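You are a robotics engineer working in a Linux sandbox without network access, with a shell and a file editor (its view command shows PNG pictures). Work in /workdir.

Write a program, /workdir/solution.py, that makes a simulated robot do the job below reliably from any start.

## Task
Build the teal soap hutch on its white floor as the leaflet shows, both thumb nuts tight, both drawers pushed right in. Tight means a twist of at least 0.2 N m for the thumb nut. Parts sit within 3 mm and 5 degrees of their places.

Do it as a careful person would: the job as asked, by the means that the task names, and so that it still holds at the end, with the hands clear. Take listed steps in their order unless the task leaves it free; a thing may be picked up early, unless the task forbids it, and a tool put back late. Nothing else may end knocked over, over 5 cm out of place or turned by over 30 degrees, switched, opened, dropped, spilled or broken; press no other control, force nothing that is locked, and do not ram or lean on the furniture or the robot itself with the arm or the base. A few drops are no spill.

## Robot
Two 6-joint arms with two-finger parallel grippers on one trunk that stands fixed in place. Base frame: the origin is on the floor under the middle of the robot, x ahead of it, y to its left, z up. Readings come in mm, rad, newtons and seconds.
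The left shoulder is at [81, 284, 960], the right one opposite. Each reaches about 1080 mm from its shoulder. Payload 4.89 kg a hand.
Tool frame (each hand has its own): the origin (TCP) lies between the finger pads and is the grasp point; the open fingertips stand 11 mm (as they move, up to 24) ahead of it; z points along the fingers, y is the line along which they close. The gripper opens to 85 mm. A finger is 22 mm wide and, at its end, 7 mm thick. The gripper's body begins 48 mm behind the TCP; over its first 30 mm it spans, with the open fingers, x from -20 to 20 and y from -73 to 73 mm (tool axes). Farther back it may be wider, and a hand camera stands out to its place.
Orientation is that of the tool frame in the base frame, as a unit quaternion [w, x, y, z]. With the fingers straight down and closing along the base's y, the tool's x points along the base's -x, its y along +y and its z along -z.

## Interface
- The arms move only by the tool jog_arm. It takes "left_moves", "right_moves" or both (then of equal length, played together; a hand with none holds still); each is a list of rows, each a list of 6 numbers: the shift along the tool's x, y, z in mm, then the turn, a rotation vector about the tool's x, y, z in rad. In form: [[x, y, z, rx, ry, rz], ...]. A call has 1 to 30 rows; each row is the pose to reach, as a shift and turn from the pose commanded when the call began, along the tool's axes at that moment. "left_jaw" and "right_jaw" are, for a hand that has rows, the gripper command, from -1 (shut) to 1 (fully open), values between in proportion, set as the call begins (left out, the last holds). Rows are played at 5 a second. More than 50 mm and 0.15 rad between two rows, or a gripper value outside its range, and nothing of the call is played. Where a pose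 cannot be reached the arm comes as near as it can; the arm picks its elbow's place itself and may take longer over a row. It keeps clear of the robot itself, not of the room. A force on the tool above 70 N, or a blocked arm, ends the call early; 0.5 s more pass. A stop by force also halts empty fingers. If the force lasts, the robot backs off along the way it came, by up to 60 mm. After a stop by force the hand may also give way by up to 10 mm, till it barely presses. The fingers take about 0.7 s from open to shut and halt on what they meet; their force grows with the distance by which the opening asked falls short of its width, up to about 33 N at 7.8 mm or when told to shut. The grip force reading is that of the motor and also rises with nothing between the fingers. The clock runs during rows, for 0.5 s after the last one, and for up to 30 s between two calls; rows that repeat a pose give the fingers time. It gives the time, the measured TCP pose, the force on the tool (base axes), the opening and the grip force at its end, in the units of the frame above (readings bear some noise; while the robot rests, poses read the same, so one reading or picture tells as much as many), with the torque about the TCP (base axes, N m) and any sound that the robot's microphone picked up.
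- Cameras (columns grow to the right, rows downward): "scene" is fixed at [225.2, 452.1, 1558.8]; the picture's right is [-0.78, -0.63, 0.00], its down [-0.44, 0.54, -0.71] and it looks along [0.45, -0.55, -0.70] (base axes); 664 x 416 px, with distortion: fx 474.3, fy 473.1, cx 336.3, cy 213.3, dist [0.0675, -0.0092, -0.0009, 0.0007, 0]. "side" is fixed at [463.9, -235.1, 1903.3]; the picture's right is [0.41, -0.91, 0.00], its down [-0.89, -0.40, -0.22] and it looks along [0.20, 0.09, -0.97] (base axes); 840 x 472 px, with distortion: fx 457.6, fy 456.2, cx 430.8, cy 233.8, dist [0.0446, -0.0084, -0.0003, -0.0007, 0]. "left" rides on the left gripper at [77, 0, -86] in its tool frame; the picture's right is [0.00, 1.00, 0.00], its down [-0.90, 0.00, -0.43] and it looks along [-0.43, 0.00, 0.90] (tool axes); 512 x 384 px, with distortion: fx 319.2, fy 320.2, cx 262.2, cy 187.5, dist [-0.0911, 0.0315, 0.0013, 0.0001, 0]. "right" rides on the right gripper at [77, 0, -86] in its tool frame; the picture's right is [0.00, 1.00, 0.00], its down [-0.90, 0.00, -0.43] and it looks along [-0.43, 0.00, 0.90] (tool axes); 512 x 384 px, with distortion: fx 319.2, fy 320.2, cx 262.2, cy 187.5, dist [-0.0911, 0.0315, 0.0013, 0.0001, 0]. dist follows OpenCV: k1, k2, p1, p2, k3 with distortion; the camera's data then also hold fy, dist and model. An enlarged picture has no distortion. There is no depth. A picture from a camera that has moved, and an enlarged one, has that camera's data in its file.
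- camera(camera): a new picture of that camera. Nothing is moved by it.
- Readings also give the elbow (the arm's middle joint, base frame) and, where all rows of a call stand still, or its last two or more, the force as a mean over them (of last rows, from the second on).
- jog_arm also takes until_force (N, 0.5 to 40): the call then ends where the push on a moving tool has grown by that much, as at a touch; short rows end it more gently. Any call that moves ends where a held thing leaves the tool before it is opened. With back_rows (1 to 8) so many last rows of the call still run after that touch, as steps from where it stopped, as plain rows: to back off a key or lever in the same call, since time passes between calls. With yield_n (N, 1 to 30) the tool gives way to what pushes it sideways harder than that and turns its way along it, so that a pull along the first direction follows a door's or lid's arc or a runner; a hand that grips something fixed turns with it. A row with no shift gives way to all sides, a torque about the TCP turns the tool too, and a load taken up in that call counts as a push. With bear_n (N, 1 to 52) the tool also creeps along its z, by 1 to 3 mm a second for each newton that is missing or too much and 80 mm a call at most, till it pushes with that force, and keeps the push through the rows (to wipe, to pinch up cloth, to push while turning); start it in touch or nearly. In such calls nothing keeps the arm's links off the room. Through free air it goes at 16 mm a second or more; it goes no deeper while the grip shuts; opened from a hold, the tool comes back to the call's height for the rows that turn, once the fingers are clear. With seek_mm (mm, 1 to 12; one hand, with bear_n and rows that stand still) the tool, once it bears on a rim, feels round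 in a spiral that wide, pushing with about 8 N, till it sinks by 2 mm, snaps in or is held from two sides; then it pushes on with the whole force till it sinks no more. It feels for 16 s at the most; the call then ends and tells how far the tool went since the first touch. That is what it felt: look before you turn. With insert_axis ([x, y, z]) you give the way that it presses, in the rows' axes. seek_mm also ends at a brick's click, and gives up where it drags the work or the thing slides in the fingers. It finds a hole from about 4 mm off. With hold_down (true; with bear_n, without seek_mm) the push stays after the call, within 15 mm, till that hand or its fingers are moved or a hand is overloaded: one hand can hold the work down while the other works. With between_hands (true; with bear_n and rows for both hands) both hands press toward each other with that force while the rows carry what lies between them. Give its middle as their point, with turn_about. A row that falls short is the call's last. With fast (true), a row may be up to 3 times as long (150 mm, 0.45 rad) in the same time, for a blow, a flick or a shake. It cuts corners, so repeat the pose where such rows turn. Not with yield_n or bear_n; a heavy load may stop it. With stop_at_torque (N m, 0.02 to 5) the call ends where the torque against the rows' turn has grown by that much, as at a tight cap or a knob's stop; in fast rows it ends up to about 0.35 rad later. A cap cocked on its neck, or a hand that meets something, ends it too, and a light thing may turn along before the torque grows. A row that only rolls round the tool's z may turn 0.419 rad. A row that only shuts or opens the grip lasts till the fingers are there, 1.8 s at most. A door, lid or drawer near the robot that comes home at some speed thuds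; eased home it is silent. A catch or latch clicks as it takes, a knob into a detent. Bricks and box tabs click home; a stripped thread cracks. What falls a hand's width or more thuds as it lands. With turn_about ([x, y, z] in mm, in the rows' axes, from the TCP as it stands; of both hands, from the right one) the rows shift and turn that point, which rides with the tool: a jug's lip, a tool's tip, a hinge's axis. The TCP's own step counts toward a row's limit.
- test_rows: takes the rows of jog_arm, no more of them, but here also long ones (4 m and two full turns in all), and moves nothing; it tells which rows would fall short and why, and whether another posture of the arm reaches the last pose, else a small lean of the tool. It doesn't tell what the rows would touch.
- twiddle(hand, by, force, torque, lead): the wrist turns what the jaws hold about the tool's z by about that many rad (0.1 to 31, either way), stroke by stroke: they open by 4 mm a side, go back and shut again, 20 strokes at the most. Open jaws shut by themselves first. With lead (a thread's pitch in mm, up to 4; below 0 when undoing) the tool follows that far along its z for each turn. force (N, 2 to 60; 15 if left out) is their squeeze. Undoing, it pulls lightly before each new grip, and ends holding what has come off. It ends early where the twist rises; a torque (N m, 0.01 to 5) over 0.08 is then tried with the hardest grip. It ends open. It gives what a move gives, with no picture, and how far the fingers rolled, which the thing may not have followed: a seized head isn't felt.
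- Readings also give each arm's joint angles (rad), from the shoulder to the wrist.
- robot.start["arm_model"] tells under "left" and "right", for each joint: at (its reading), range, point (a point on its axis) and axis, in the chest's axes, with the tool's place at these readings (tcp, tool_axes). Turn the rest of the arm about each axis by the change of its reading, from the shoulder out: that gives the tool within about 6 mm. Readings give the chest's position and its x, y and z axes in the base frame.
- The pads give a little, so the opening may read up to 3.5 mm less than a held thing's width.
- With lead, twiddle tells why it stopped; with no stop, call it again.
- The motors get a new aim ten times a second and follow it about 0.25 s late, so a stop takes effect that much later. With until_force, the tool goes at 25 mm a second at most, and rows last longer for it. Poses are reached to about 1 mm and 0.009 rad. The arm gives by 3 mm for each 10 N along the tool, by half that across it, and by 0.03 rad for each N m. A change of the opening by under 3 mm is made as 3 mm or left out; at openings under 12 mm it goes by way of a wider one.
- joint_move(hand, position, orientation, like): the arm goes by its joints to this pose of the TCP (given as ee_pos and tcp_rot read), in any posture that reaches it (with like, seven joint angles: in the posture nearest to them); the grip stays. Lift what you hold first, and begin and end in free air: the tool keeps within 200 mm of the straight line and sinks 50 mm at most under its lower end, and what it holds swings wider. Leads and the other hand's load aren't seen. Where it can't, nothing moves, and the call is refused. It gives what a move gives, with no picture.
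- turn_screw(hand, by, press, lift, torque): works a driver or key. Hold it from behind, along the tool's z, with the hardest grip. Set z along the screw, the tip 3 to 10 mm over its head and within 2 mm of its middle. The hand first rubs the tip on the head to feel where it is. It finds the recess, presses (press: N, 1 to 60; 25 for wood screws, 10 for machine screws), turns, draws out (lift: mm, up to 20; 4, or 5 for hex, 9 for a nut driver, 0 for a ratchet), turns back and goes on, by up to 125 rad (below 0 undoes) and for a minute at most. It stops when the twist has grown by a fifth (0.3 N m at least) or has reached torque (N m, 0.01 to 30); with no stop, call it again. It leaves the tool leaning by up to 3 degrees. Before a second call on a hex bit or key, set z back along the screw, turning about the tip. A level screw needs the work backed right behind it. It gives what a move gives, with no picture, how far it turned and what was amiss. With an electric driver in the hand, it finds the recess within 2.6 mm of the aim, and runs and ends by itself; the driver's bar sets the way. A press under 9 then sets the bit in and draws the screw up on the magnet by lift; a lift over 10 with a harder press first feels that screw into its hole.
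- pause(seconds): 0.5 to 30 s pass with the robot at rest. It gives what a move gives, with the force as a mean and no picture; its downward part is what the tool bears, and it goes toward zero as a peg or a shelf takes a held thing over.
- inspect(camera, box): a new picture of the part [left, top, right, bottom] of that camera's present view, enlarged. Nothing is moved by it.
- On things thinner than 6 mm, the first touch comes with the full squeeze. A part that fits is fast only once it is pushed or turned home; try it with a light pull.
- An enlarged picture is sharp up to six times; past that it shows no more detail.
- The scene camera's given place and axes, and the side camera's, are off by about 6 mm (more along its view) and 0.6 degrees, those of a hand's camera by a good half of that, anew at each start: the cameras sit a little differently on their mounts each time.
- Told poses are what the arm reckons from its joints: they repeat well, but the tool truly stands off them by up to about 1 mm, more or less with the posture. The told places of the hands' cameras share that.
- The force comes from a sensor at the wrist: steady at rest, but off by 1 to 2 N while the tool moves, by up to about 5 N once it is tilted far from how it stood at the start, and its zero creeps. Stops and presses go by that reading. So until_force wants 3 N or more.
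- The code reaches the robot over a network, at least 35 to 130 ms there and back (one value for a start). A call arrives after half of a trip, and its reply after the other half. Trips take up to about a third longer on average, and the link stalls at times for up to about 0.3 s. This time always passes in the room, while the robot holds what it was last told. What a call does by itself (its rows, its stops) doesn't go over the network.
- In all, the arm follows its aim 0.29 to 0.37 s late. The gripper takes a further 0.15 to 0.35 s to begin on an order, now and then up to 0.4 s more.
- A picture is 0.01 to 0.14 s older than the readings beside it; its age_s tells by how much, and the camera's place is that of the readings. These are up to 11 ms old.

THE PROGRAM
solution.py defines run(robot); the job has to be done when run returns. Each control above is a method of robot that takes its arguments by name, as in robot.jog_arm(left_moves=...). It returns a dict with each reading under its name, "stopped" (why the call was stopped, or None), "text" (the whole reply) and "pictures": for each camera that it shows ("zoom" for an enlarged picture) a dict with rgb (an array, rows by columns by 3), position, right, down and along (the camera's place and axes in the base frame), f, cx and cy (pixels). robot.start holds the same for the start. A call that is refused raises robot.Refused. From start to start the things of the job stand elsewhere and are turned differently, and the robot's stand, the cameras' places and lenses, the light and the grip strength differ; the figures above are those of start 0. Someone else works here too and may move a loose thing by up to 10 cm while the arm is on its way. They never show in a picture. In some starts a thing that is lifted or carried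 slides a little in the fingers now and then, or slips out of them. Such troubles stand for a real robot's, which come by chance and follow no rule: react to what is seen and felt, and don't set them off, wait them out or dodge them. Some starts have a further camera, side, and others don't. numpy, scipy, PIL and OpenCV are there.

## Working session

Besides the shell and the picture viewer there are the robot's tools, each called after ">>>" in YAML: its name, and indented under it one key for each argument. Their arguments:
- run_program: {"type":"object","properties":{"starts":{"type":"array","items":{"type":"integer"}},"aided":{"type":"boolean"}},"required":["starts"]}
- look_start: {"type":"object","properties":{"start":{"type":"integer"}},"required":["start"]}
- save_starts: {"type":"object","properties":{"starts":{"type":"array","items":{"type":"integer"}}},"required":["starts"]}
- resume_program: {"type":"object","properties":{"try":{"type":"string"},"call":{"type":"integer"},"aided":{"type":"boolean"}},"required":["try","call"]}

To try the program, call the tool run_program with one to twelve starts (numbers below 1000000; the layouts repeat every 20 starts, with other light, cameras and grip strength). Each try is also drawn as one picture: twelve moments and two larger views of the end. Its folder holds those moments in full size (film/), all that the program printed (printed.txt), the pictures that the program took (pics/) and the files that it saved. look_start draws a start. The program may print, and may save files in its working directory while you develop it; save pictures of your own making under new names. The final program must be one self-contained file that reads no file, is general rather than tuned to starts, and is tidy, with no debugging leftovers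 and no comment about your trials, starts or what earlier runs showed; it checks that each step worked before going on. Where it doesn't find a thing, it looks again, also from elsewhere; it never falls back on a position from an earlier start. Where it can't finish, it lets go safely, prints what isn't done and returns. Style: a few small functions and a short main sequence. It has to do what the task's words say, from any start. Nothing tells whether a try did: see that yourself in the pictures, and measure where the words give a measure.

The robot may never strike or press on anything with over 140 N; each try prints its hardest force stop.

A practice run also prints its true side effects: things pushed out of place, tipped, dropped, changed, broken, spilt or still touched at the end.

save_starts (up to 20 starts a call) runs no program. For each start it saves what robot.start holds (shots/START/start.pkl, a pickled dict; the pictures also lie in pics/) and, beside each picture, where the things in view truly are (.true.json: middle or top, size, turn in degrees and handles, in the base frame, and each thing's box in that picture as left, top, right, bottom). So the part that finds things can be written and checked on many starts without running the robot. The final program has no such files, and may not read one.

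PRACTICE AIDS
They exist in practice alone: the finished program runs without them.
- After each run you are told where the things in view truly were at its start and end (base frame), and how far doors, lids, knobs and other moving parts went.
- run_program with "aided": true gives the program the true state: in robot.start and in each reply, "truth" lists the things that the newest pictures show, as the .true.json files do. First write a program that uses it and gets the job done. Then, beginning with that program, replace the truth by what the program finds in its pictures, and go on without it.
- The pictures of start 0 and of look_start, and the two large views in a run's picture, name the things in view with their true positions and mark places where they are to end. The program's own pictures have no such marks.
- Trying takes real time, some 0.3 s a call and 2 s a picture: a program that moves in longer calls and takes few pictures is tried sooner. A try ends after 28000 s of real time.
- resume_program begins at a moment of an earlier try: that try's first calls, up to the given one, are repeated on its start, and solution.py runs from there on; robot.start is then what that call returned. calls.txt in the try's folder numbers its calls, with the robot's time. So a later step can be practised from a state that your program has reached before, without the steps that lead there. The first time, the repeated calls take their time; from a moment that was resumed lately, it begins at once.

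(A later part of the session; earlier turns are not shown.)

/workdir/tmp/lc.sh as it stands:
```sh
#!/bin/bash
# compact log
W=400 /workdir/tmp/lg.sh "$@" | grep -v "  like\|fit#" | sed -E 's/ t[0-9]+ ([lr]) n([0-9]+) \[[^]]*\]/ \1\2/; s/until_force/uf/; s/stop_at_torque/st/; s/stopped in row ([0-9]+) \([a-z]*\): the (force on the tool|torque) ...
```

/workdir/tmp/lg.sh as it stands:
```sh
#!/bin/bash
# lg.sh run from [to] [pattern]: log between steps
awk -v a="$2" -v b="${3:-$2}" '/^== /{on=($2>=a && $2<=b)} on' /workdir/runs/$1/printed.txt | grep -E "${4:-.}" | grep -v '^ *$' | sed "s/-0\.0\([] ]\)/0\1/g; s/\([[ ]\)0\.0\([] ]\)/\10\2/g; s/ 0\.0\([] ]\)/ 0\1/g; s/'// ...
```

```bash
cd /workdir; W=200 tmp/lc.sh 025_start66 4 6 | head -120
```

```text
== 4 right cheek from call 145
plan right cheek: right cost 2.4 pt [-32 0 68] tilt 40 lean 0 0.5s
#146 l30 {jaw: 1.0} -> [430.9 469.2 1189.2] F[-0.2 0.5 0.8] T[-0.08 0.00 -0.01] o85.0
#147 l2 {jaw: 1.0} -> [431.0 469.0 1161.5] F[0 0.6 0.7] T[-0.09 0.01 0.00] o85.0
#148 r13 {jaw: -0.32} -> [746.1 200.0 893.0] F[-0.2 0.4 0.5] T[-0.10 -0.01 -0.06] o28.8
#150 r1  -> [760.3 199.7 875.6] F[-0.6 0.6 0.5] T[-0.11 -0.02 -0.06] o28.8
#151 r10 {uf: 8} -> [791.9 200.6 839.6] F[-0.8 0.3 0.5] T[-0.09 -0.05 -0.04] o28.8
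#152 r3 {jaw: -1.0} -> [792.0 200.5 839.4] F[-0.9 0.4 0.4] T[-0.14 -0.07 -0.10] o14.7
#153 r5  -> [791.8 200.4 883.7] F[0.2 0.6 -1.1] T[-0.10 0.18 -0.08] o14.7
#154 r19  -> [797.6 -213.8 908.6] F[-0.8 0.2 -0.6] T[-0.06 0.10 -0.03] o14.7
#155 l17 {jaw: 1.0} -> [844.7 173.1 1097.2] F[0.7 -0.9 -1.3] T[-0.08 0.06 -0.08] o85.0
meas#157 right cheek held err [0.9 0.5 -1.2] rel [-0.3 0.5 -1.6] tilt 0 yaw -90.0 [-14.6 0.9 55.8 -0.4 0.3 0]
#158 r4  -> [812.2 -214.8 880.5] F[-0.9 0.3 -0.5] T[-0.07 0.12 -0.04] o14.7
#161 l11 {jaw: 1.0} -> [662.2 -21.5 1033.7] F[0.9 0.2 -1.2] T[-0.11 -0.04 -0.08] o85.0
meas#162 right cheek held err [1.5 0.7 -0.3] rel [0.4 0.7 -0.7] tilt 0 yaw -90.0 [0.2 0.6 27.6 -0.1 0.2 0]
#163 r1 {uf: 7} -> [812.1 -214.8 880.5] F[-0.9 0.7 -0.9] T[-0.12 0.08 -0.07] o14.7
#164 r10 {uf: 7} -> [811.8 -215.2 868.0] F[-0.5 0.4 -1.0] T[-0.09 0.11 -0.03] o14.7
#165 r11 {uf: 7} -> [812.1 -214.9 852.6] F[-0.7 0.2 -0.7] T[-0.06 0.06 -0.05] o14.7
#166 r12 {uf: 4} -> [812.1 -214.9 852.4] F[-0.1 0.2 1.0] T[-0.05 -0.06 -0.03] o14.7 STOP4
#167 r3 {jaw: -0.32} -> [812.1 -214.9 852.4] F[-0.5 -0.3 0.4] T[0.02 -0.02 0.01] o28.8
#168 r8 {uf: 5} -> [786.2 -215.6 882.8] F[-0.4 0.4 0.1] T[-0.08 -0.04 -0.05] o28.8
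meas#170 right cheek free err [1.8 0.7 -0.4] rel [0.6 0.7 -0.4] tilt 0 yaw -90.0 [0.7 0.5 -0.4 -0.1 0 0.1]
== 5 left cheek from call 170
plan left cheek: left cost 0.9 pt [14 0 126] tilt 20 lean 0 0.2s
#171 r18 {jaw: 1.0} -> [430.9 -471.8 1160.2] F[0.2 -0.1 -0.6] T[0.02 0.02 0.00] o85.0
#172 l11 {jaw: -0.32} -> [818.6 271.5 961.7] F[-0.2 0.4 1.0] T[-0.05 -0.01 -0.02] o28.8
#174 l1  -> [822.9 271.6 941.1] F[0.3 0.7 1.1] T[-0.11 0.06 -0.02] o28.8
#175 l10 {uf: 8} -> [839.6 271.5 895.8] F[-0.2 0.4 0.4] T[-0.06 -0.01 -0.01] o28.8
#176 l3 {jaw: -1.0} -> [839.6 271.4 896.1] F[-0.6 -0.2 0.8] T[-0.19 -0.06 -0.03] o15.2
#177 l5  -> [839.9 271.8 940.6] F[0 0.9 -1.7] T[-0.11 -0.01 -0.06] o14.7
#178 l12  -> [847.3 55.3 965.0] F[0.1 1.3 -1.1] T[-0.19 0.03 -0.04] o14.7
#179 r18 {jaw: 1.0} -> [843.1 -179.9 1097.2] F[-0.3 -0.5 -2.4] T[0.27 -0.07 0.00] o85.0
meas#181 left cheek held err [1.1 0.3 -1.5] rel [-0.1 0.3 -1.5] tilt 1 yaw -90.0 [-13.6 -0.7 55.4 -0.6 0.4 -0.2]
#182 l4  -> [860.2 55.2 938.1] F[-0.3 0.9 -1.4] T[-0.13 -0.03 -0.03] o14.7
#185 r9 {jaw: 1.0} -> [617.0 -184.3 1157.9] F[-0.5 -0.7 -1.6] T[0.15 -0.16 -0.01] o85.0
meas#186 left cheek held err [1.3 0.1 -0.6] rel [0.2 0.1 -0.6] tilt 0 yaw -90.0 [0 -0.1 28.4 -0.1 0.1 0.4]
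#187 l1 {uf: 7} -> [860.5 55.4 937.9] F[0 0.7 -1.3] T[-0.11 0.02 -0.03] o14.7
#188 l10 {uf: 7} -> [860.5 54.7 925.3] F[0.1 0.7 -1.3] T[-0.08 0.01 -0.01] o14.7
#189 l11 {uf: 7} -> [860.5 55.5 909.8] F[0.8 0.3 -1.5] T[-0.09 0.13 -0.02] o14.7
#190 l12 {uf: 4} -> [860.3 55.3 909.1] F[-0.2 0.5 0.8] T[-0.11 -0.02 -0.03] o14.7 stopped in row 4 (left: the force on the tool changed by as much as w
#191 l3 {jaw: -0.32} -> [860.3 55.4 909.1] F[0.3 0.5 0.2] T[-0.07 0.03 -0.01] o29.7
#192 l9 {uf: 5} -> [846.5 55.1 946.4] F[0 1.2 0.1] T[-0.17 -0.01 -0.07] o29.7
meas#194 left cheek free err [1.3 0.4 -0.6] rel [0.1 0.4 -0.2] tilt 0 yaw -90.0 [1.0 0.4 -0.7 0 0.1 0.3]
== 6 back panel from call 194
plan back panel: left cost 9.5 pt [0 -20 126] tilt 40 lean 18 32.6s
#195 r12 {jaw: 1.0} -> [430.2 -470.9 1159.5] F[0.7 0.6 0.3] T[-0.09 0.10 -0.01] o85.0
#196 l14 {jaw: -0.53} -> [765.2 336.0 951.7] F[0.5 2.0 1.2] T[-0.23 0.11 -0.18] o20.5
#198 l1  -> [778.0 336.7 934.1] F[0.2 2.0 0.5] T[-0.24 0.02 -0.16] o20.5
#199 l10 {uf: 8} -> [808.7 336.1 897.5] F[0.8 2.1 0.2] T[-0.24 0.06 -0.18] o20.5
#200 l3 {jaw: -1.0} -> [808.7 335.9 897.4] F[0.6 0.4 0.4] T[-0.35 0.05 -0.12] o5.9
#201 l5  -> [808.9 336.0 942.1] F[0.5 2.3 -1.2] T[-0.26 0.05 -0.23] o5.9
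#202 l24  -> [865.5 -54.2 1104.1] F[0.9 -0.6 -2.8] T[-0.05 0.03 -0.06] o5.9
#203 r12 {jaw: 1.0} -> [534.2 -180.0 1153.2] F[-0.3 -0.1 0.1] T[-0.01 -0.04 -0.02] o85.0
meas#205 back panel held err [-1.1 -0.7 0.3] rel [-1.7 -0.7 0.3] tilt 18 yaw -90.0 [-13.8 0.1 202.0 -28.2 -1.0 177.7]
#206 l5  -> [882.1 -52.9 1075.4] F[0.5 -0.4 -3.6] T[-0.14 -0.04 -0.02] o5.9
#209 r13 {jaw: 1.0} -> [853.0 -302.0 1140.7] F[-0.5 0.4 -2.3] T[0.11 -0.14 -0.04] o85.0
meas#210 back panel held err [-1.1 -0.2 0.7] rel [-1.7 -0.2 0.7] tilt 18 yaw -90.0 [2.8 -0.2 173.3 27.8 0 -177.8]
#211 l2 {uf: 7} -> [881.9 -52.9 1075.4] F[0.7 -0.4 -3.5] T[-0.13 0.00 -0.04] o5.9
#212 l9 {uf: 7} -> [880.7 -53.3 1067.6] F[0 -0.7 1.5] T[-0.04 -0.01 -0.05] o5.9
#213 l3 {uf: 7} -> [878.2 -53.0 1066.7] F[1.0 -1.1 1.2] T[-0.06 -0.24 -0.05] o5.9
meas#215 back panel held err [0.4 -2.2 0.1] rel [-0.2 -2.2 0.5] tilt 19 yaw -90.0 [2.6 -1.0 165.1 -29.3 -0.3 177.5]
feet [-0.5 -1.3]
#216 l1  -> [880.2 -53.1 1067.2] F[-0.8 -0.3 1.2] T[-0.15 0.04 -0.08] o5.9
#217 l2  -> [881.0 -52.5 1075.6] F[0.3 -0.3 -3.5] T[-0.15 -0.05 -0.03] o5.9
#218 l1  -> [881.2 -52.6 1075.5] F[0.4 -0.2 -3.4] T[-0.13 -0.03 -0.04] o5.9
#219 l4  -> [867.1 -52.8 1103.5] F[1.1 -0.3 -3.4] T[-0.14 0.04 -0.10] o5.9
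meas#221 back panel held err [0.2 -1.1 0.2] rel [-0.3 -1.1 0.1] tilt 18 yaw -90.0 [-10.8 0.4 200.8 27.9 0.5 -177.8]
#222 l4  -> [880.6 -52.4 1076.2] F[0.3 -0.3 -3.1] T[-0.11 -0.03 0.00] o5.9
#225 r9 {jaw: 1.0} -> [714.4 -195.0 1141.4] F[-0.1 0.5 -1.1] T[-0.04 -0.11 -0.06] o85.0
meas#226 back panel held err [0.4 -0.6 0] rel [-0.1 -0.6 0] tilt 18 yaw -90.0 [2.3 0.7 173.6 27.8 0.4 -177.8]
#227 l1 {uf: 7} -> [880.0 -52.7 1075.6] F[0.8 -0.3 -3.5] T[-0.16 0.02 -0.07] o5.9
#228 l9 {uf: 7} -> [879.5 -52.3 1065.7] F[0.2 -0.3 -2.9] T[-0.12 0.06 -0.04] o5.9
#229 l3 {uf: 7} -> [876.8 -52.9 1064.6] F[1.0 0.1 -3.7] T[-0.19 -0.22 0.05] o5.9
meas#231 back panel held err [0.5 -0.7 0.1] rel [-0.6 -0.7 0.6] tilt 18 yaw -90.0 [0.4 0.5 163.0 -28.9 -0.2 177.6]
feet [-2.7 -3.2]
#232 l3 {jaw: -0.62} -> [876.9 -53.0 1063.5] F[0.7 -0.5 -2.2] T[-0.18 -0.02 -0.05] o16.1
#233 l5 {jaw: -0.11} -> [892.8 -53.0 1069.0] F[0 -0.5 -2.4] T[-0.21 -0.10 -0.02] o38.1
#234 l27 {uf: 5} -> [924.8 -52.8 1075.4] F[0.4 0.2 -2.1] T[-0.25 -0.14 -0.05] o38.1
meas#236 back panel free err [-2.7 -2.7 2.6] rel [-3.8 2.8 3.1] tilt 0 yaw -89.0 [-0.9 0.1 2.3 -0.2 -0.5 0.7]
#237 l9 {uf: 5} -> [908.2 -26.8 1100.9] F[1.4 -0.1 -1.9] T[-0.18 -0.04 -0.13] o38.1
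meas#239 back panel free err [1.7 -3.7 -2.3] rel [1.1 40.8 -33.9] tilt 0 yaw -89.0 [2.5 0 -2.6 -0.2 0.2 0.9]
#242 r9 {jaw: 1.0} -> [866.0 -302.1 1054.8] F[-0.6 0.4 -2.3] T[0.11 -0.14 -0.04] o85.0
meas#243 back panel free err [1.9 -3.6 -1.1] rel [1.3 40.9 -32.6] tilt 0 yaw -89.0 [2.9 0 -1.4 -0.3 0.1 0.8]
plan back panel: right cost 9.7 pt [0 0 136] tilt 50 lean 9 17.1s
#244 l25 {jaw: 1.0} -> [432.4 470.8 1160.8] F[0.2 1.4 0] T[-0.20 0.01 -0.03] o84.7
#245 r30 {jaw: -0.53} -> [929.6 -143.8 987.2] F[-0.6 0.5 -4.1] T[0.41 -0.11 -0.03] o19.6
#246 r2 {jaw: -0.53} -> [929.4 -143.9 962.4] F[-0.7 -0.1 -3.9] T[0.43 -0.11 -0.04] o19.6
#248 r1  -> [929.5 -127.2 947.8] F[-0.4 -0.3 -3.8] T[0.45 -0.07 -0.03] o19.6
#249 r10 {uf: 8} -> [928.6 -90.5 916.6] F[0 -0.5 -3.4] T[0.43 -0.03 0.01] o19.6
#250 r3 {jaw: -1.0} -> [928.4 -90.5 916.4] F[-0.9 -0.1 -3.1] T[0.40 0.01 -0.02] o5.9
#251 r5  -> [928.4 -90.5 961.7] F[-1.0 -0.2 -5.3] T[0.45 -0.14 -0.11] o5.9
#252 r6  -> [886.7 -91.5 1117.4] F[-0.5 0 -5.5] T[0.43 -0.14 -0.05] o5.9
#253 l19 {jaw: 1.0} -> [680.3 53.2 1105.3] F[0.9 1.6 -1.7] T[-0.27 -0.10 -0.18] o84.7
meas#255 back panel held err [0.8 1.5 0.7] rel [0.2 50.5 -31.3] tilt 9 yaw -90.0 [-13.1 4.7 203.3 -13.4 -0.3 179.5]
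#256 r5  -> [900.5 -95.9 1087.2] F[-0.6 0.6 -4.4] T[0.25 -0.14 -0.09] o5.9
#259 l10 {jaw: 1.0} -> [860.5 140.0 1143.4] F[0 -0.6 -2.2] T[-0.13 -0.07 0.02] o84.7
meas#260 back panel held err [0 1.8 1.4] rel [-0.6 50.8 -30.7] tilt 9 yaw -90.0 [1.0 1.0 174.1 14.3 0.2 -179.3]
#261 r2 {uf: 7} -> [902.0 -96.3 1085.9] F[-1.0 0.4 -4.9] T[0.32 -0.16 -0.10] o5.9
#262 r9 {uf: 7} -> [901.9 -96.0 1076.5] F[-0.4 0.1 -2.4] T[0.11 -0.15 -0.03] o5.9
#263 r3 {uf: 7} -> [898.6 -96.2 1074.9] F[-0.6 0.6 -4.8] T[0.29 -0.16 -0.07] o5.9
meas#265 back panel held err [1.2 -0.6 -1.9] rel [0.6 47.4 -33.4] tilt 9 yaw -90.0 [0.1 -5.8 158.9 14.2 -2.5 -179.3]
feet [-10.3  -2.9]
#266 r3 {jaw: -0.62} -> [898.9 -96.1 1074.5] F[-0.8 0 -3.7] T[0.41 -0.16 -0.08] o16.1
#267 r5 {jaw: -0.11} -> [915.5 -96.6 1076.9] F[-0.6 0.1 -3.9] T[0.41 -0.15 -0.06] o38.1
#268 r27 {uf: 5} -> [929.9 -96.5 1080.3] F[-0.7 0.7 -3.4] T[0.29 -0.21 -0.11] o38.1
meas#270 back panel free err [6.4 -26.0 -62.9] rel [5.9 24.5 -94.5] tilt 38 yaw -90.0 [-1.0 0 -0.3 0 -0.3 0.1]
#271 r9 {uf: 5} -> [919.0 -126.8 1103.2] F[-0.2 0.2 -3.8] T[0.39 -0.19 -0.03] o38.1
meas#273 back panel free err [16.0 -24.2 -60.5] rel [15.4 26.3 -92.1] tilt 38 yaw -90.0 [8.4 0.2 2.2 -1.2 -0.2 5.0]
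#276 l9 {jaw: 1.0} -> [732.2 34.8 1058.6] F[0.2 1.4 -1.1] T[-0.21 -0.09 -0.10] o84.7
meas#277 back panel free err [14.2 -34.2 -52.3] rel [13.6 16.3 -83.9] tilt 38 yaw -90.0 [6.3 -9.1 10.4 -0.7 0.1 8.3]
Trying again: the back panel is not where it was put.
#278 r9 {uf: 5} -> [908.6 -157.3 1127.3] F[-0.8 0.5 -3.8] T[0.35 -0.24 -0.10] o38.1
#279 l12 {jaw: 1.0} -> [613.2 329.8 1159.8] F[0 1.1 -0.3] T[-0.16 -0.03 -0.05] o84.7
#280 r17 {jaw: 1.0} -> [613.4 -260.2 1160.5] F[0.7 0.3 -0.5] T[-0.05 0.07 0.00] o85.0
#283 r10 {jaw: 1.0} -> [612.1 -560.1 1159.3] F[0.6 0.4 0.2] T[-0.06 0.09 -0.01] o85.0
#284 l11 {jaw: 1.0} -> [613.7 30.0 1159.4] F[-0.6 1.7 -0.2] T[-0.24 -0.09 -0.06] o84.7
cands 0.84@[924 -103 839]3/38 0.83@[922 -104 841]-177/38 0.67@[911 -114 860]2/40 0.37@[913 -98 845]164/43
#287 l19 {jaw: 1.0} -> [429.6 469.5 1160.2] F[0.5 0.9 -0.1] T[-0.14 0.07 -0.01] o84.7
#288 r21 {jaw: 1.0} -> [843.5 -52.6 1044.6] F[-0.3 -0.1 0.7] T[-0.02 -0.02 -0.01] o85.0
#290 r11 {jaw: 1.0} -> [853.3 -163.0 1104.2] F[0 0.5 -1.3] T[-0.01 -0.06 -0.02] o85.0
```

View /workdir/runs/025_start66/film.png

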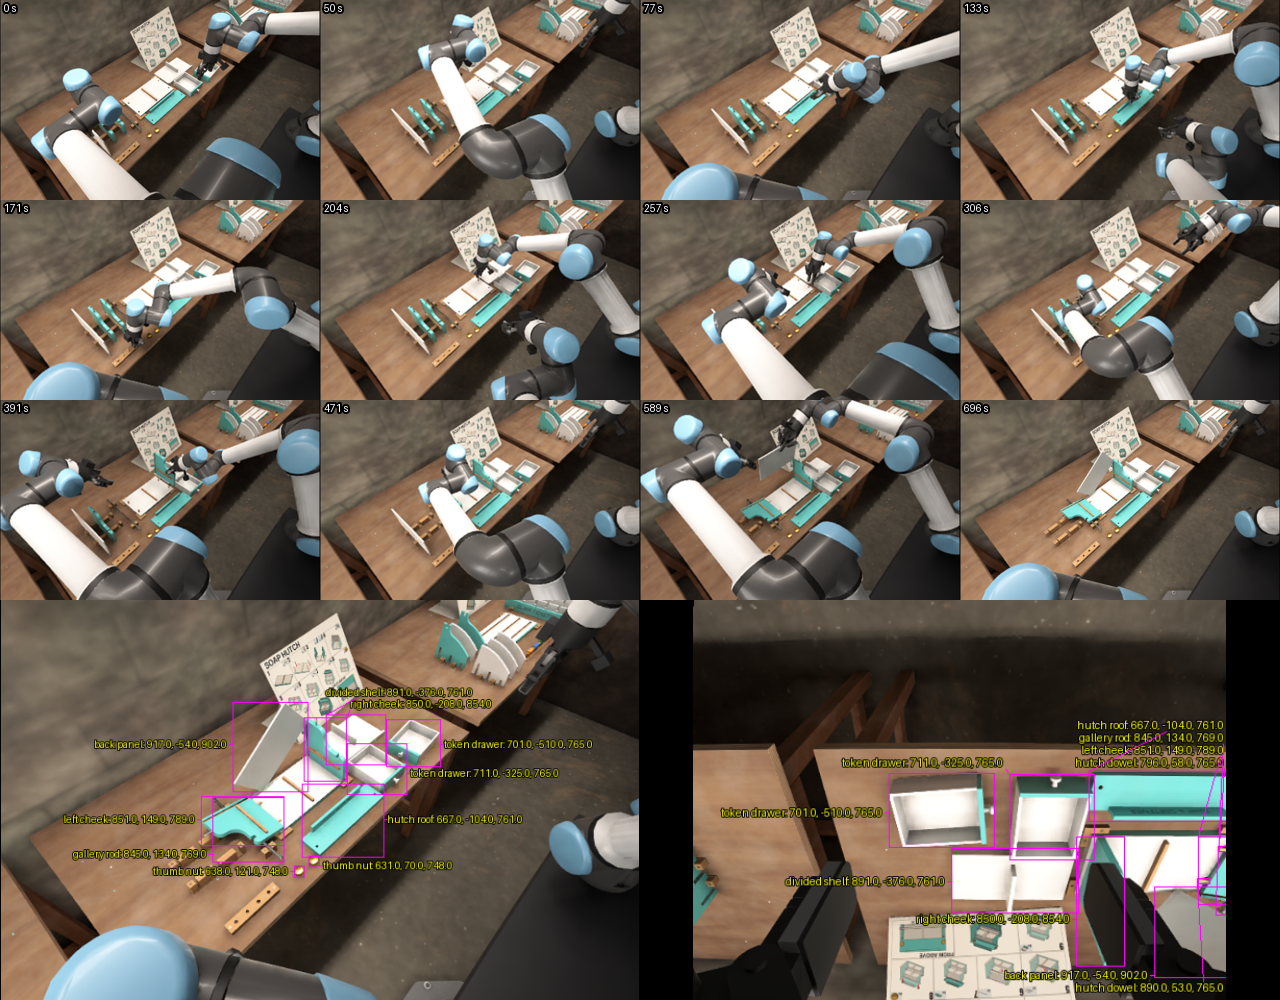

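```bash
cd /workdir; cat tmp/cat.py; ls runs/025_start66 | head -20; ls runs/025_start66/*/ | grep -E "02[0-4][0-9]" | tr '\n' ' '; python tmp/cat.py 025_start66 215 231 236 239
```

```text
import sys,cv2,numpy as np
# cat.py run n n n ... -> tmp/m1.png (fit pictures, 3 tiles a row)
t=[]
for n in sys.argv[2:]:
    a=cv2.imread(f'/workdir/runs/{sys.argv[1]}/fit{int(n):04d}.jpg')
    for k in range(a.shape[1]//512):
        b=a[:,512*k:512*k+512].copy(); cv2.putText(b,n,(4,14),0,.5,(0,255,255),1); t.append(b)
c=3 if len(t)!=4 and len(t)>2 else min(2,len(t))
while len(t)%c: t.append(t[0]*0)
cv2.imwrite('/workdir/tmp/m1.png',np.vstack([np.hstack(t[i:i+c]) for i in range(0,len(t),c)]))
calls.txt
film
film.png
fit0008.jpg
fit0028.jpg
fit0036.jpg
fit0041.jpg
fit0049.jpg
fit0052.jpg
fit0060.jpg
fit0065.jpg
fit0073.jpg
fit0076.jpg
fit0084.jpg
fit0089.jpg
fit0097.jpg
fit0100.jpg
fit0108.jpg
fit0113.jpg
fit0121.jpg
```

View /workdir/tmp/m1.png

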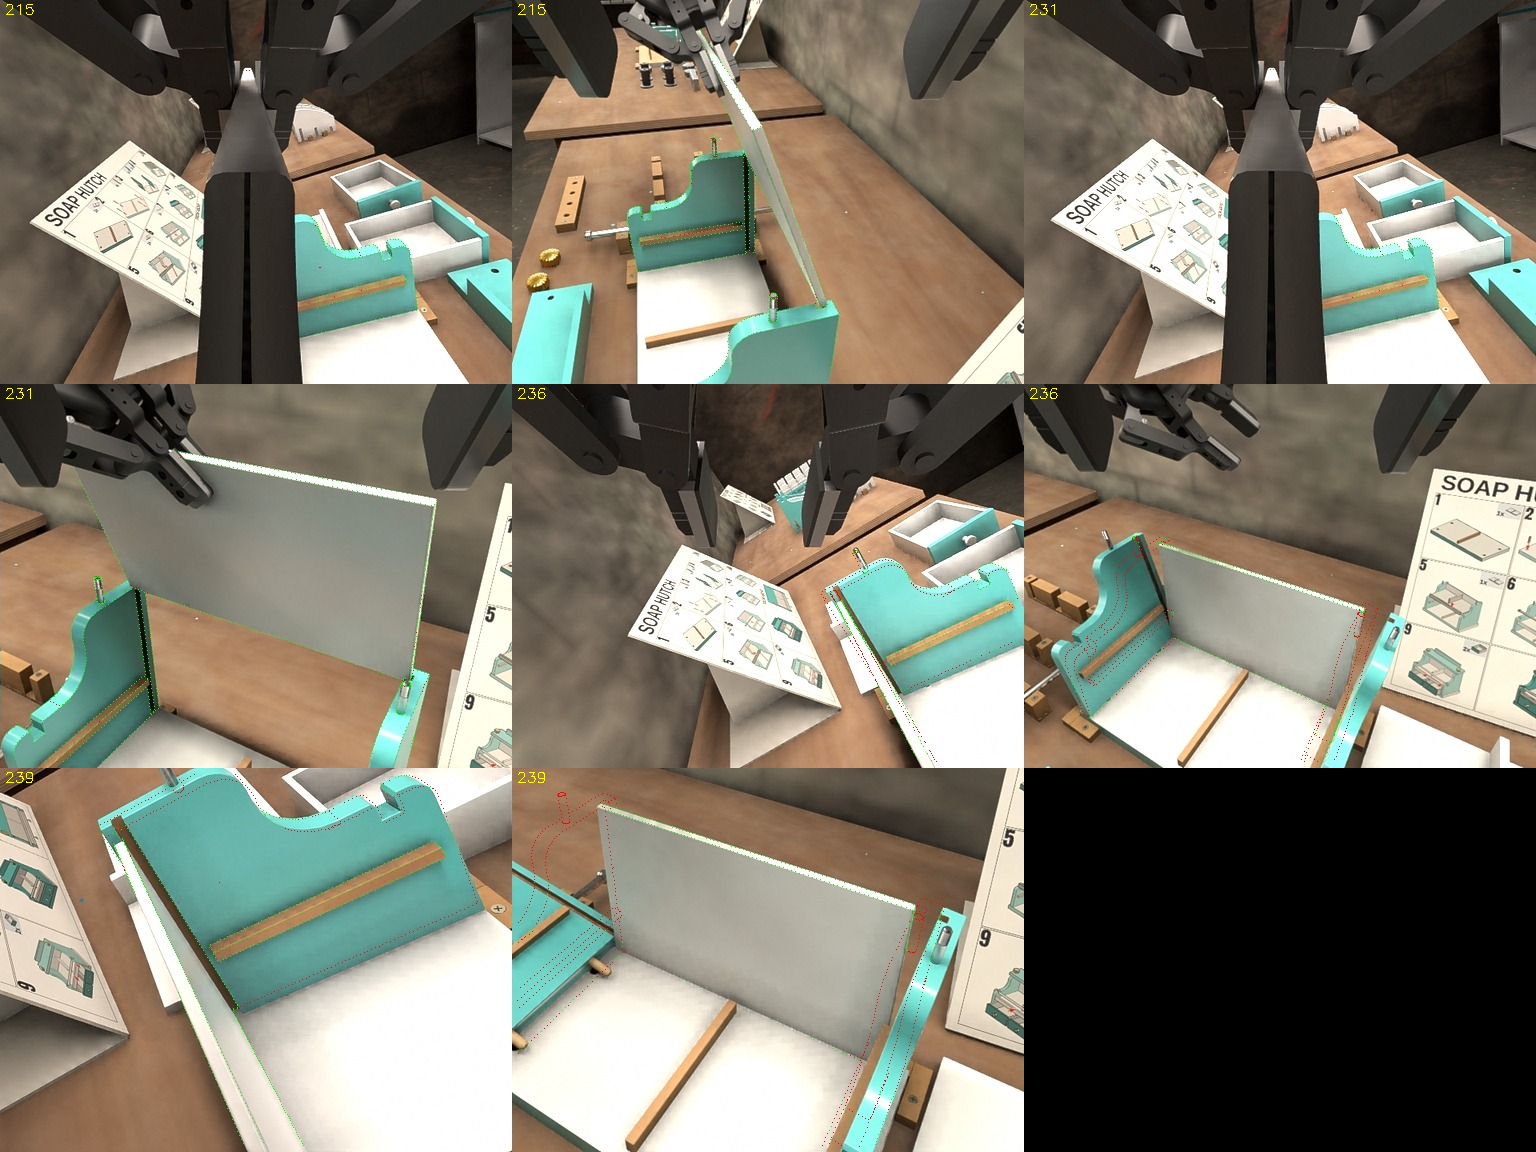

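```bash
cd /workdir; W=200 tmp/lc.sh 025_start76 1 1 | head -60; echo; W=220 tmp/lc.sh 025_start60 0 0 | grep -v "jaw: 1.0" | head -50;  echo; W=220 tmp/lc.sh 025_start63 0 0 | grep -v "jaw: 1.0" | head -50
```

```text
== 1 dowel from call 49
plan dowel: right cost 2.2 pt [0 0 17] tilt 30 lean 0 10.9s
#50 l12 {jaw: 1.0} -> [430.5 470.3 1159.1] F[0.4 -0.1 -0.1] T[0.00 0.03 -0.03] o85.0
#51 r24 {jaw: -0.48} -> [703.1 217.5 850.8] F[-0.7 -0.4 -0.5] T[0.06 -0.04 -0.03] o21.6
#53 r1  -> [702.2 229.0 832.0] F[-1.1 -1.0 0.2] T[0.10 -0.09 -0.05] o21.6
#54 r10 {uf: 8} -> [701.4 252.7 790.3] F[-1.0 -0.8 0.1] T[0.08 -0.08 -0.04] o21.6
#55 r3 {jaw: -1.0} -> [701.3 252.7 790.2] F[-1.7 -0.5 0.1] T[0.05 -0.05 -0.03] o8.1
#56 r4  -> [701.5 252.6 819.1] F[-1.2 -0.3 -1.1] T[0.11 -0.10 -0.08] o8.1
#57 r30  -> [732.3 -109.5 921.3] F[-0.1 0.2 0.5] T[-0.02 0.00 -0.02] o8.1
#58 r15  -> [825.4 -211.2 837.1] F[0.4 0.1 1.3] T[0.09 0.08 -0.06] o8.1
#59 l17 {jaw: 1.0} -> [566.0 59.3 1001.5] F[0.9 0.8 -0.2] T[-0.16 0.02 -0.11] o85.0
meas#61 dowel held err [-1.1 1.5 -0.4] rel [-0.3 0.8 -0.3] tilt 0 yaw 120.0 [-18.2 0.7 47.0 0.2 -0.3 119.8]
#62 r5  -> [843.4 -211.9 808.8] F[0.7 0.1 1.0] T[0.06 0.12 -0.08] o8.1
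#65 l20 {jaw: 1.0} -> [197.0 35.8 1278.4] F[2.0 0.7 0.6] T[-0.13 0.24 -0.10] o85.0 out of reach left hand out of reach, : row 16 (row 16: the arm would meet the robots body; short by 7.0 mm and 0.017 
Trying again: the left arm did not get there: out of reach.
#66 r30  -> [757.9 134.0 923.8] F[0.1 -1.2 -0.5] T[0.18 0.02 0.04] o8.1
#67 r15  -> [687.2 254.4 844.4] F[-1.0 -0.6 0.3] T[0.04 -0.07 -0.04] o8.1
#68 l23 {jaw: 1.0} -> [197.1 35.5 1278.4] F[1.7 0.4 0.4] T[-0.10 0.17 -0.07] o85.0 out of reach left hand out of reach, : row 1 (row 1: the arm would meet the robots body; short by 25.0 mm and 0 rad)
Trying again: the left arm did not get there: out of reach.
#69 r2  -> [686.1 254.2 844.3] F[-1.0 -0.5 0] T[0.06 -0.09 -0.05] o8.1
#70 l23 {jaw: 1.0} -> [197.1 35.5 1278.4] F[1.9 0.5 0.3] T[-0.11 0.19 -0.09] o85.0 out of reach left hand out of reach, : row 1 (row 1: the arm would meet the robots body; short by 25.0 mm and 0 rad)
Trying again: the left arm did not get there: out of reach.
#71 r2  -> [686.3 254.4 843.5] F[-1.0 -0.4 -0.1] T[0.05 -0.09 -0.05] o8.1
#72 l23 {jaw: 1.0} -> [197.1 35.5 1278.4] F[1.8 0.5 0.5] T[-0.11 0.18 -0.09] o85.0 out of reach left hand out of reach, : row 1 (row 1: the arm would meet the robots body; short by 25.0 mm and 0 rad)
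Trying again: the left arm did not get there: out of reach.
#73 r2  -> [686.3 254.4 843.5] F[-0.7 -0.3 -0.3] T[0.05 -0.05 -0.03] o8.1
#74 l23 {jaw: 1.0} -> [197.1 35.5 1278.4] F[1.9 0.4 0.3] T[-0.10 0.20 -0.08] o85.0 out of reach left hand out of reach, : row 1 (row 1: the arm would meet the robots body; short by 25.0 mm and 0 rad)
Trying again: the left arm did not get there: out of reach.
#75 r2  -> [686.2 254.4 843.3] F[-1.1 -0.5 -0.7] T[0.10 -0.10 -0.05] o8.1
#76 l23 {jaw: 1.0} -> [197.1 35.5 1278.4] F[1.8 0.3 0.3] T[-0.08 0.17 -0.08] o85.0 out of reach left hand out of reach, : row 1 (row 1: the arm would meet the robots body; short by 25.0 mm and 0 rad)
Trying again: the left arm did not get there: out of reach.
#77 r2  -> [686.2 254.4 843.3] F[-1.1 -0.7 -0.4] T[0.10 -0.10 -0.05] o8.1
#78 l23 {jaw: 1.0} -> [197.1 35.5 1278.4] F[1.8 0.5 0.2] T[-0.11 0.16 -0.09] o85.0 out of reach left hand out of reach, : row 1 (row 1: the arm would meet the robots body; short by 25.0 mm and 0 rad)
Trying again: the left arm did not get there: out of reach.
#79 r2  -> [685.2 254.7 843.1] F[-0.9 -0.9 -0.4] T[0.13 -0.08 -0.04] o8.1
#80 l23 {jaw: 1.0} -> [197.1 35.5 1278.5] F[1.9 0.7 0.3] T[-0.13 0.19 -0.09] o85.0 out of reach left hand out of reach, : row 1 (row 1: the arm would meet the robots body; short by 25.0 mm and 0 rad)
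Trying again: the left arm did not get there: out of reach.
#81 l18 {jaw: 1.0} -> [431.7 469.2 1160.8] F[0.7 -0.3 0.6] T[0.02 0.08 0.00] o85.0
#82 r22 {uf: 4} -> [685.4 254.7 802.1] F[-0.7 -0.5 0.7] T[0.11 -0.06 -0.03] o8.1 STOP17
#83 r3 {jaw: -0.48} -> [685.4 254.7 802.1] F[-0.6 -0.8 -0.4] T[0.11 -0.03 -0.02] o21.6
#84 r9 {uf: 5} -> [685.1 234.2 837.1] F[-1.1 -0.6 -1.1] T[0.13 -0.08 -0.07] o21.6
#85 r30 {jaw: 1.0} -> [446.7 -463.2 1149.6] F[0.4 -0.2 -0.5] T[0.04 0.04 -0.02] o85.0
#86 r2 {jaw: 1.0} -> [428.5 -469.1 1160.2] F[0.1 -0.7 -0.4] T[0.12 0.00 0.01] o85.0
0#26:0.2 FAILED #80   File "solution.py", line 1524, in handle
raise Failure(f"the {part.name} does not get to its place")
<run_path>.Failure: the dowel does not get to its place
|  real 707s

== 0 dowel from call 26
plan dowel: right cost 1.4 pt [0 0 17] tilt 0 lean 0 11.4s
#27 r29 {jaw: -0.48} -> [650.0 172.6 856.5] F[0.2 -0.1 1.3] T[0.01 0.04 0.02] o22.4
#29 r1  -> [651.5 172.3 834.3] F[0.2 -1.0 0.7] T[0.15 0.04 0.01] o22.4
#30 r10 {uf: 8} -> [651.8 172.5 786.1] F[-0.1 -1.0 1.1] T[0.14 0.01 0.00] o22.4
#31 r3 {jaw: -1.0} -> [651.1 172.5 786.9] F[-1.6 -0.9 0.7] T[0.11 0.24 0.02] o8.0
#32 r4  -> [651.3 172.2 816.9] F[0.4 -0.2 0.1] T[0.03 0.08 0.00] o8.0
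#33 LOST the dowel slipped out of the fingers at [651.0 172.1 907.3]  []
Trying again: the dowel slipped out of the fingers.
#34 r9 {uf: 5} -> [651.0 172.1 947.8] F[0.5 0.7 0.3] T[-0.10 0.10 0.00] o0.0
cands 0.51@[761 3 750]-101/90 0.47@[710 5 749]-2/90 0.41@[993 -331 751]-0/1 0.40@[712 106 746]-63/90
close look 0.33 [761.1 1.8 748.0 -68.9 66.7 72.0]
close look 0.05 [709.1 0.4 750.5 0.4 87.0 -0.6]
cands 0.52@[751 3 751]70/88 0.36@[837 331 744]0/1 0.35@[704 98 744]89/90 0.31@[875 22 744]87/89
close look 0.16 [751.9 1.8 752.1 -52.8 77.5 53.6]
close look 0.08 [837.2 327.3 743.0 -0.1 -0.1 0]
cands 0.41@[830 37 744]81/89 0.35@[704 99 744]-78/90 0.30@[650 171 769]90/4 0.29@[722 142 741]-80/87
close look 0.04 [831.9 30.3 743.3 -68.3 70.5 67.5]
close look 0.07 [708.3 102.4 744.8 -75.9 67.8 72.6]
truth [([650.0, 279.0, 762.0], -90.0, 0), ([650.0, 243.0, 762.0], -90.0, 0), ([650.0, 207.0, 762.0], -90.0, 0), ([655.0, 170.0, 767.0], -81.0, 21)] mine [706.4 119.8 743.9]
FAILED #117   File "solution.py", line 1260, in search
raise Failure(f"the {part.name} was not found again")
<run_path>.Failure: the dowel was not found again
| LOST#33, search dowel#34 real 1306s

== 0 dowel from call 26
plan dowel: right cost 1.8 pt [0 0 17] tilt 10 lean 0 7.4s
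#27 r30 {jaw: -0.48} -> [649.4 207.4 856.2] F[0.3 -0.3 -0.1] T[0.04 0.06 0.01] o22.1
#29 r1  -> [651.4 210.9 833.6] F[-0.3 -0.3 0.1] T[0.03 -0.05 0.02] o22.1
#30 r10 {uf: 8} -> [651.1 219.4 786.7] F[0.1 -0.5 0] T[0.05 0.00 0.01] o22.1
#31 r3 {jaw: -1.0} -> [651.0 219.4 786.7] F[-1.4 -0.2 0.4] T[0.02 0.01 0.00] o8.1
#32 r3  -> [651.2 219.1 817.0] F[-0.1 -0.5 -0.6] T[0.09 -0.01 -0.01] o8.1
#33 LOST the dowel slipped out of the fingers at [821.7 -40.6 936.2]  [heard: thud]
Trying again: the dowel slipped out of the fingers.
#34 r8 {uf: 5} -> [817.1 -45.4 975.6] F[-0.4 -0.2 -0.3] T[0.02 -0.06 -0.01] o0.0
cands 0.57@[763 -247 751]108/89 0.46@[787 -448 748]-0/3 0.46@[739 -263 749]80/88 0.46@[768 58 751]-179/87
close look 0.43 [766.9 -247.0 745.4 -71.6 61.7 78.1]
close look 0.28 [790.1 -453.0 748.3 1.2 1.4 0.2]
cands 0.56@[794 212 774]95/87 0.42@[708 -223 747]3/89 0.40@[752 55 748]0/8 0.38@[709 -217 747]-12/86
close look 0.36 [799.0 213.7 781.2 -68.6 69.0 69.8]
close look 0.07 [706.2 -227.7 748.5 1.5 86.3 -1.2]
cands 0.58@[794 212 774]95/87 0.39@[735 58 750]78/90 0.36@[725 -251 744]-111/91 0.34@[992 -418 739]-0/3
close look 0.52 [791.8 217.1 777.0 -68.7 69.4 69.7]
truth [([650.0, 329.0, 762.0], -90.0, 0), ([650.0, 293.0, 762.0], -90.0, 0), ([650.0, 257.0, 762.0], -90.0, 0), ([795.0, 17.0, 775.0], -143.0, 0)] mine [791.8 234.6 777.0]
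plan dowel: None 1.7s
FAILED #110   File "solution.py", line 1079, in detour
raise Failure(f"no hand gets at the {part.name}")
<run_path>.Failure: no hand gets at the dowel
| LOST#33, search dowel#34 real 1399s
```

```bash
cd /workdir; W=200 tmp/lc.sh 025_start67 11 11 | grep -v "jaw: 1.0" | head -64;  echo; W=200 tmp/lc.sh 025_start72 2 2 | grep -v "jaw: 1.0" | head -50; echo; W=200 tmp/lc.sh 025_start69 -1 -1 | grep -v "jaw: 1.0" | head -30
```

```text
== 11 nut from call 403
plan nut: right cost 6.5 pt [0 0 4] tilt 40 lean 0 3.4s
#406 r25 {jaw: -0.04} -> [652.9 8.7 823.4] F[1.1 -0.3 1.0] T[0.00 0.21 0.02] o41.6
#407 r2  -> [657.8 10.7 822.6] F[0.8 -0.4 1.5] T[0.01 0.22 0.03] o41.6
#409 r1  -> [672.7 12.2 805.6] F[0.9 -0.8 1.3] T[0.07 0.21 0.06] o41.6
#410 r10 {uf: 8} -> [703.6 12.3 769.4] F[0.8 -0.2 1.1] T[-0.01 0.19 0.02] o41.6
#411 r3 {jaw: -1.0} -> [703.6 12.2 769.5] F[1.3 -0.5 1.8] T[0.03 0.24 0.04] o26.2
#412 LOST the nut slipped out of the fingers at [703.6 12.2 799.1]  []
Trying again: the nut slipped out of the fingers.
#413 r9 {uf: 5} -> [677.5 12.4 829.4] F[1.7 -0.5 0.5] T[0.05 0.23 0.04] o0.0
cands 0.75@[709 14 741]-0/1 0.75@[709 14 741]-0/1 0.73@[709 14 741]0/1 0.67@[720 14 753]171/90
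close look 0.90 [709.7 13.2 740.4 0.6 -3.2 0]
truth [([883.0, -415.0, 946.0], -72.0, 0), ([710.0, 14.0, 748.0], 22.0, 0)] mine [709.2 13.1 748.8]
plan nut: right cost 6.5 pt [0 0 4] tilt 40 lean 0 3.0s
#432 r24 {jaw: -0.04} -> [653.1 12.4 819.1] F[1.4 -0.8 1.3] T[0.04 0.25 0.07] o40.9
#434 r1  -> [668.3 14.5 804.5] F[1.1 -0.3 1.0] T[0.00 0.23 0.01] o40.9
#435 r10 {uf: 8} -> [700.3 14.4 769.3] F[1.3 0.1 0.8] T[-0.04 0.23 0.00] o40.9
#436 r3 {jaw: -1.0} -> [700.2 14.4 769.4] F[1.3 0.2 1.1] T[-0.02 0.22 0.01] o25.2
#437 r4  -> [700.8 14.5 798.7] F[1.5 -0.1 -0.1] T[-0.01 0.22 -0.02] o25.2
#438 LOST the nut slipped out of the fingers at [748.0 -12.3 936.1]  [heard: thud]
Trying again: the nut slipped out of the fingers.
#439 r9 {uf: 5} -> [726.2 -16.6 969.4] F[0.7 0.7 0.5] T[-0.11 0.14 -0.06] o0.0
cands 0.69@[689 -20 737]0/1 0.69@[689 -20 737]0/1 0.57@[693 -12 750]-118/89 0.52@[693 -28 749]83/90
close look 0.66 [690.9 -19.6 736.1 -1.4 -2.8 1.0]
truth [([883.0, -415.0, 946.0], -72.0, 0), ([690.0, -21.0, 748.0], -103.0, 180)] mine [690.5 -19.4 744.5]
plan nut: right cost 7.8 pt [0 0 4] tilt 40 lean 0 2.3s
#457 r7 {jaw: -0.04} -> [641.3 7.4 816.1] F[1.9 -1.3 1.4] T[0.16 0.33 0.01] o40.9
#459 r1  -> [654.3 0.2 799.8] F[2.5 -1.6 1.6] T[0.20 0.41 0.00] o40.9
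#460 r10 {uf: 8} -> [683.4 -15.5 765.0] F[2.4 -1.6 1.4] T[0.20 0.37 0.01] o40.9
#461 r3 {jaw: -1.0} -> [683.3 -15.4 764.7] F[2.0 -1.2 1.4] T[0.18 0.33 0.00] o25.2
#462 r4  -> [683.5 -15.6 795.0] F[1.9 -1.2 0.9] T[0.16 0.31 -0.01] o25.2
#463 LOST the nut slipped out of the fingers at [683.4 -15.3 945.6]  []
Trying again: the nut slipped out of the fingers.
#464 r9 {uf: 5} -> [659.4 -1.9 974.9] F[2.3 -1.6 1.1] T[0.18 0.34 0.00] o0.0
cands 0.72@[679 25 741]0/1 0.72@[679 25 741]0/1 0.69@[677 26 746]0/1 0.61@[687 26 760]-180/89
close look 0.84 [679.5 24.6 740.1 0.1 -1.6 -0.4]
truth [([883.0, -415.0, 946.0], -72.0, 0), ([679.0, 25.0, 748.0], 178.0, 0)] mine [679.3 24.6 748.5]
plan nut: right cost 7.4 pt [0 0 4] tilt 30 lean 0 3.5s
#483 r24 {jaw: -0.04} -> [637.6 24.7 828.1] F[1.5 -0.3 1.1] T[0.02 0.25 0.01] o41.3
#485 r1  -> [649.5 26.6 809.8] F[1.3 -0.4 0.9] T[0.02 0.23 0.03] o41.3
#486 r10 {uf: 8} -> [675.1 26.7 769.3] F[1.0 -0.1 0.9] T[0.00 0.20 0.01] o41.3
#487 r3 {jaw: -1.0} -> [675.0 26.6 769.3] F[1.3 -0.4 1.3] T[0.01 0.24 0.03] o27.3
#488 r3  -> [675.2 26.4 799.4] F[1.4 -0.4 -0.1] T[0.05 0.22 0.03] o27.3
#489 r23  -> [869.1 -148.6 1010.8] F[-0.6 2.3 -0.2] T[-0.32 -0.06 -0.07] o27.3
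meas#492 nut held err [-0.4 0.9 -0.5] rel [-0.8 0.1 -0.6] tilt 2 yaw -107.0 [-15.2 1.2 43.0 0.2 0.1 75.0]
#493 r4  -> [884.5 -150.1 984.2] F[-0.7 1.7 -0.9] T[-0.22 -0.09 -0.07] o27.3
meas#497 nut held err [-0.1 1.2 -0.2] rel [-0.5 0.4 -0.3] tilt 2 yaw -107.0 [0.1 0.5 16.3 0.1 0.1 75.0]
#498 r1 {uf: 7} -> [884.1 -150.8 983.6] F[-0.8 2.3 -0.5] T[-0.29 -0.11 -0.08] o27.3
#499 r8 {uf: 7} -> [884.3 -150.6 974.3] F[-0.7 2.6 -0.5] T[-0.30 -0.09 -0.08] o27.3
#500 r7 {uf: 4} -> [884.4 -150.7 973.2] F[-0.8 2.1 0.5] T[-0.24 -0.12 -0.07] o27.3 STOP6
meas#502 nut held err [-0.2 1.5 0.3] rel [-0.7 0.8 0.8] tilt 0 yaw -107.0 [-0.1 -0.1 5.9 0.1 -0.1 74.9]
#503 r3 {jaw: -1.0} -> [884.4 -150.6 973.2] F[-0.8 2.2 -0.1] T[-0.25 -0.11 -0.07] o27.3
#504 r15 {st: 0.3} -> [880.3 -141.7 973.3] F[6.9 -3.4 3.3] T[0.19 0.41 -0.01] o27.3
#505 r3 {jaw: -0.04} -> [880.5 -141.7 973.3] F[2.3 -1.5 1.2] T[0.23 0.33 -0.05] o41.3
twist 0.04
#506 r16  -> [884.1 -150.2 967.7] F[-0.8 2.4 -0.2] T[-0.28 -0.10 -0.09] o41.3
#507 r3 {jaw: -1.0} -> [884.2 -150.5 967.7] F[-1.2 2.2 -0.3] T[-0.25 -0.08 -0.08] o26.2
#508 r15 {st: 0.3} -> [880.2 -141.2 967.5] F[2.6 -1.5 1.9] T[0.23 0.33 -0.02] o25.2
#509 r3 {jaw: -0.04} -> [880.2 -141.2 967.5] F[2.0 -1.5 1.4] T[0.24 0.31 -0.03] o41.6
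twist 0.01
#510 r16  -> [884.2 -150.7 967.8] F[-0.9 2.2 -0.5] T[-0.24 -0.10 -0.08] o41.6
#511 r3 {jaw: -1.0} -> [884.1 -150.7 967.7] F[-1.0 2.5 0.1] T[-0.25 -0.03 -0.05] o26.9
#512 r15 {st: 0.3} -> [880.5 -141.5 967.8] F[5.2 -3.1 1.6] T[0.27 0.39 0.03] o26.9
#513 r3 {jaw: -0.04} -> [879.6 -141.1 967.4] F[2.6 -1.8 1.1] T[0.24 0.36 -0.05] o40.9

== 2 dowel from call 97
plan dowel: right cost 2.1 pt [0 0 17] tilt 30 lean 0 5.9s
#99 r20 {jaw: -0.48} -> [698.8 152.5 849.7] F[1.0 0.6 1.2] T[-0.16 0.12 0.13] o21.5
#101 r1  -> [698.4 163.5 829.9] F[0.8 0.4 0.7] T[-0.10 0.10 0.09] o21.5
#102 r10 {uf: 8} -> [697.7 187.1 788.2] F[1.3 0 1.1] T[-0.09 0.17 0.14] o21.5
#103 r3 {jaw: -1.0} -> [698.9 186.7 788.5] F[4.1 0.1 1.0] T[-0.10 0.04 0.08] o8.1
#104 LOST the dowel slipped out of the fingers at [697.8 187.0 819.0]  []
Trying again: the dowel slipped out of the fingers.
#105 r9 {uf: 5} -> [698.0 167.4 853.4] F[1.4 0.3 0.6] T[-0.11 0.17 0.12] o0.0
cands 0.51@[737 181 747]-0/2 0.49@[700 194 742]90/1 0.42@[757 -25 743]-98/90 0.41@[665 -389 743]-25/91
close look 0.08 [737.4 181.0 746.7 2.2 -0.2 0]
close look 0.54 [701.1 193.5 745.8 -0.1 -0.1 88.8]
truth [([700.0, 229.0, 762.0], -90.0, 0), ([700.0, 193.0, 762.0], -74.0, 0), ([844.0, -315.0, 762.0], -105.0, 0), ([939.0, -315.0, 762.0], 180.0, 0)] mine [701.1 193.6 763.3]
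plan dowel: right cost 2.0 pt [0 0 17] tilt 30 lean 0 1.8s
#132 r28 {jaw: -0.48} -> [700.0 154.1 848.8] F[1.1 -0.6 0.9] T[0.00 0.14 0.11] o22.6
#134 r1  -> [699.5 162.4 830.2] F[1.2 0.5 1.0] T[-0.13 0.16 0.13] o22.6
#135 r10 {uf: 8} -> [699.4 186.7 788.0] F[1.7 0.2 0.5] T[-0.05 0.23 0.17] o22.6
#136 r3 {jaw: -1.0} -> [699.4 186.7 788.1] F[1.6 0.3 0.8] T[-0.05 0.20 0.15] o7.8
#137 r3  -> [699.9 186.4 818.4] F[1.4 0.6 0] T[-0.08 0.16 0.12] o7.8
#138 r19  -> [920.5 -49.1 833.8] F[-0.2 0.3 -0.6] T[-0.03 -0.01 0.05] o7.8
meas#141 dowel held err [-0.2 -1.7 -0.1] rel [0.3 0.1 0] tilt 0 yaw -133.0 [-14.2 -0.8 45.3 0 0.2 29.9]
#142 r4  -> [934.7 -48.1 807.2] F[-0.8 0.6 -0.6] T[-0.06 -0.10 0.01] o7.8
meas#146 dowel held err [-0.2 -1.8 -0.4] rel [0.3 0 -0.2] tilt 0 yaw -133.0 [-0.2 0.1 19.0 0 0.2 29.9]
#147 r1 {uf: 7} -> [934.7 -48.1 807.3] F[-0.9 0.3 -0.7] T[-0.01 -0.12 0.02] o7.8
#148 r11 {uf: 7} -> [934.9 -48.0 795.2] F[-0.4 0.2 -0.7] T[-0.03 -0.06 0.05] o7.8
#149 r4 {uf: 7} -> [934.9 -48.2 790.9] F[0.1 0.5 -1.1] T[-0.02 0.00 0.04] o7.8
#150 r12 {uf: 4} -> [934.9 -48.1 788.2] F[0.2 0.6 -0.3] T[-0.02 -0.04 0.03] o7.8 STOP6
#151 r3 {jaw: -0.48} -> [934.9 -48.1 788.2] F[-0.1 0.4 -0.9] T[-0.01 -0.02 0.03] o21.8
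#152 r9 {uf: 5} -> [917.4 -58.2 823.2] F[-0.2 1.0 -1.1] T[-0.09 -0.06 -0.01] o21.5
meas#154 dowel free err [-0.2 -1.9 0.8] rel [0.4 -0.1 0.9] tilt 0 yaw -133.0 [-0.1 0 0.1 0 0 0]

== -1 room
#27 r26 {jaw: -0.46} -> [728.8 -132.1 853.8] F[0.5 -0.3 -0.1] T[0.06 0.08 0.01] o22.9
#29 r1  -> [729.2 -132.0 831.5] F[0.1 -0.8 0.2] T[0.12 0.01 0.01] o22.9
#30 r10 {uf: 8} -> [729.6 -131.6 783.6] F[0.2 -0.2 -0.2] T[0.03 0.03 0.01] o22.9
#31 r3 {jaw: -1.0} -> [729.6 -131.6 783.5] F[0.3 -0.4 -0.4] T[0.09 0.04 0.02] o8.7
#32 LOST the roof slipped out of the fingers at [729.7 -131.7 813.0]  []
Trying again: the roof slipped out of the fingers.
#33 r9 {uf: 5} -> [729.7 -131.7 853.1] F[0.1 -0.3 -0.4] T[0.04 0.01 -0.01] o0.0
cands 0.84@[692 -134 741]2/1 0.84@[692 -134 741]2/1 0.84@[692 -134 741]2/1 0.49@[695 -135 741]-179/3
close look 0.95 [693.1 -133.7 739.6 0 0 1.6]
truth [([693.0, -134.0, 761.0], -88.0, 0)] mine [693.2 -133.7 761.1]
```

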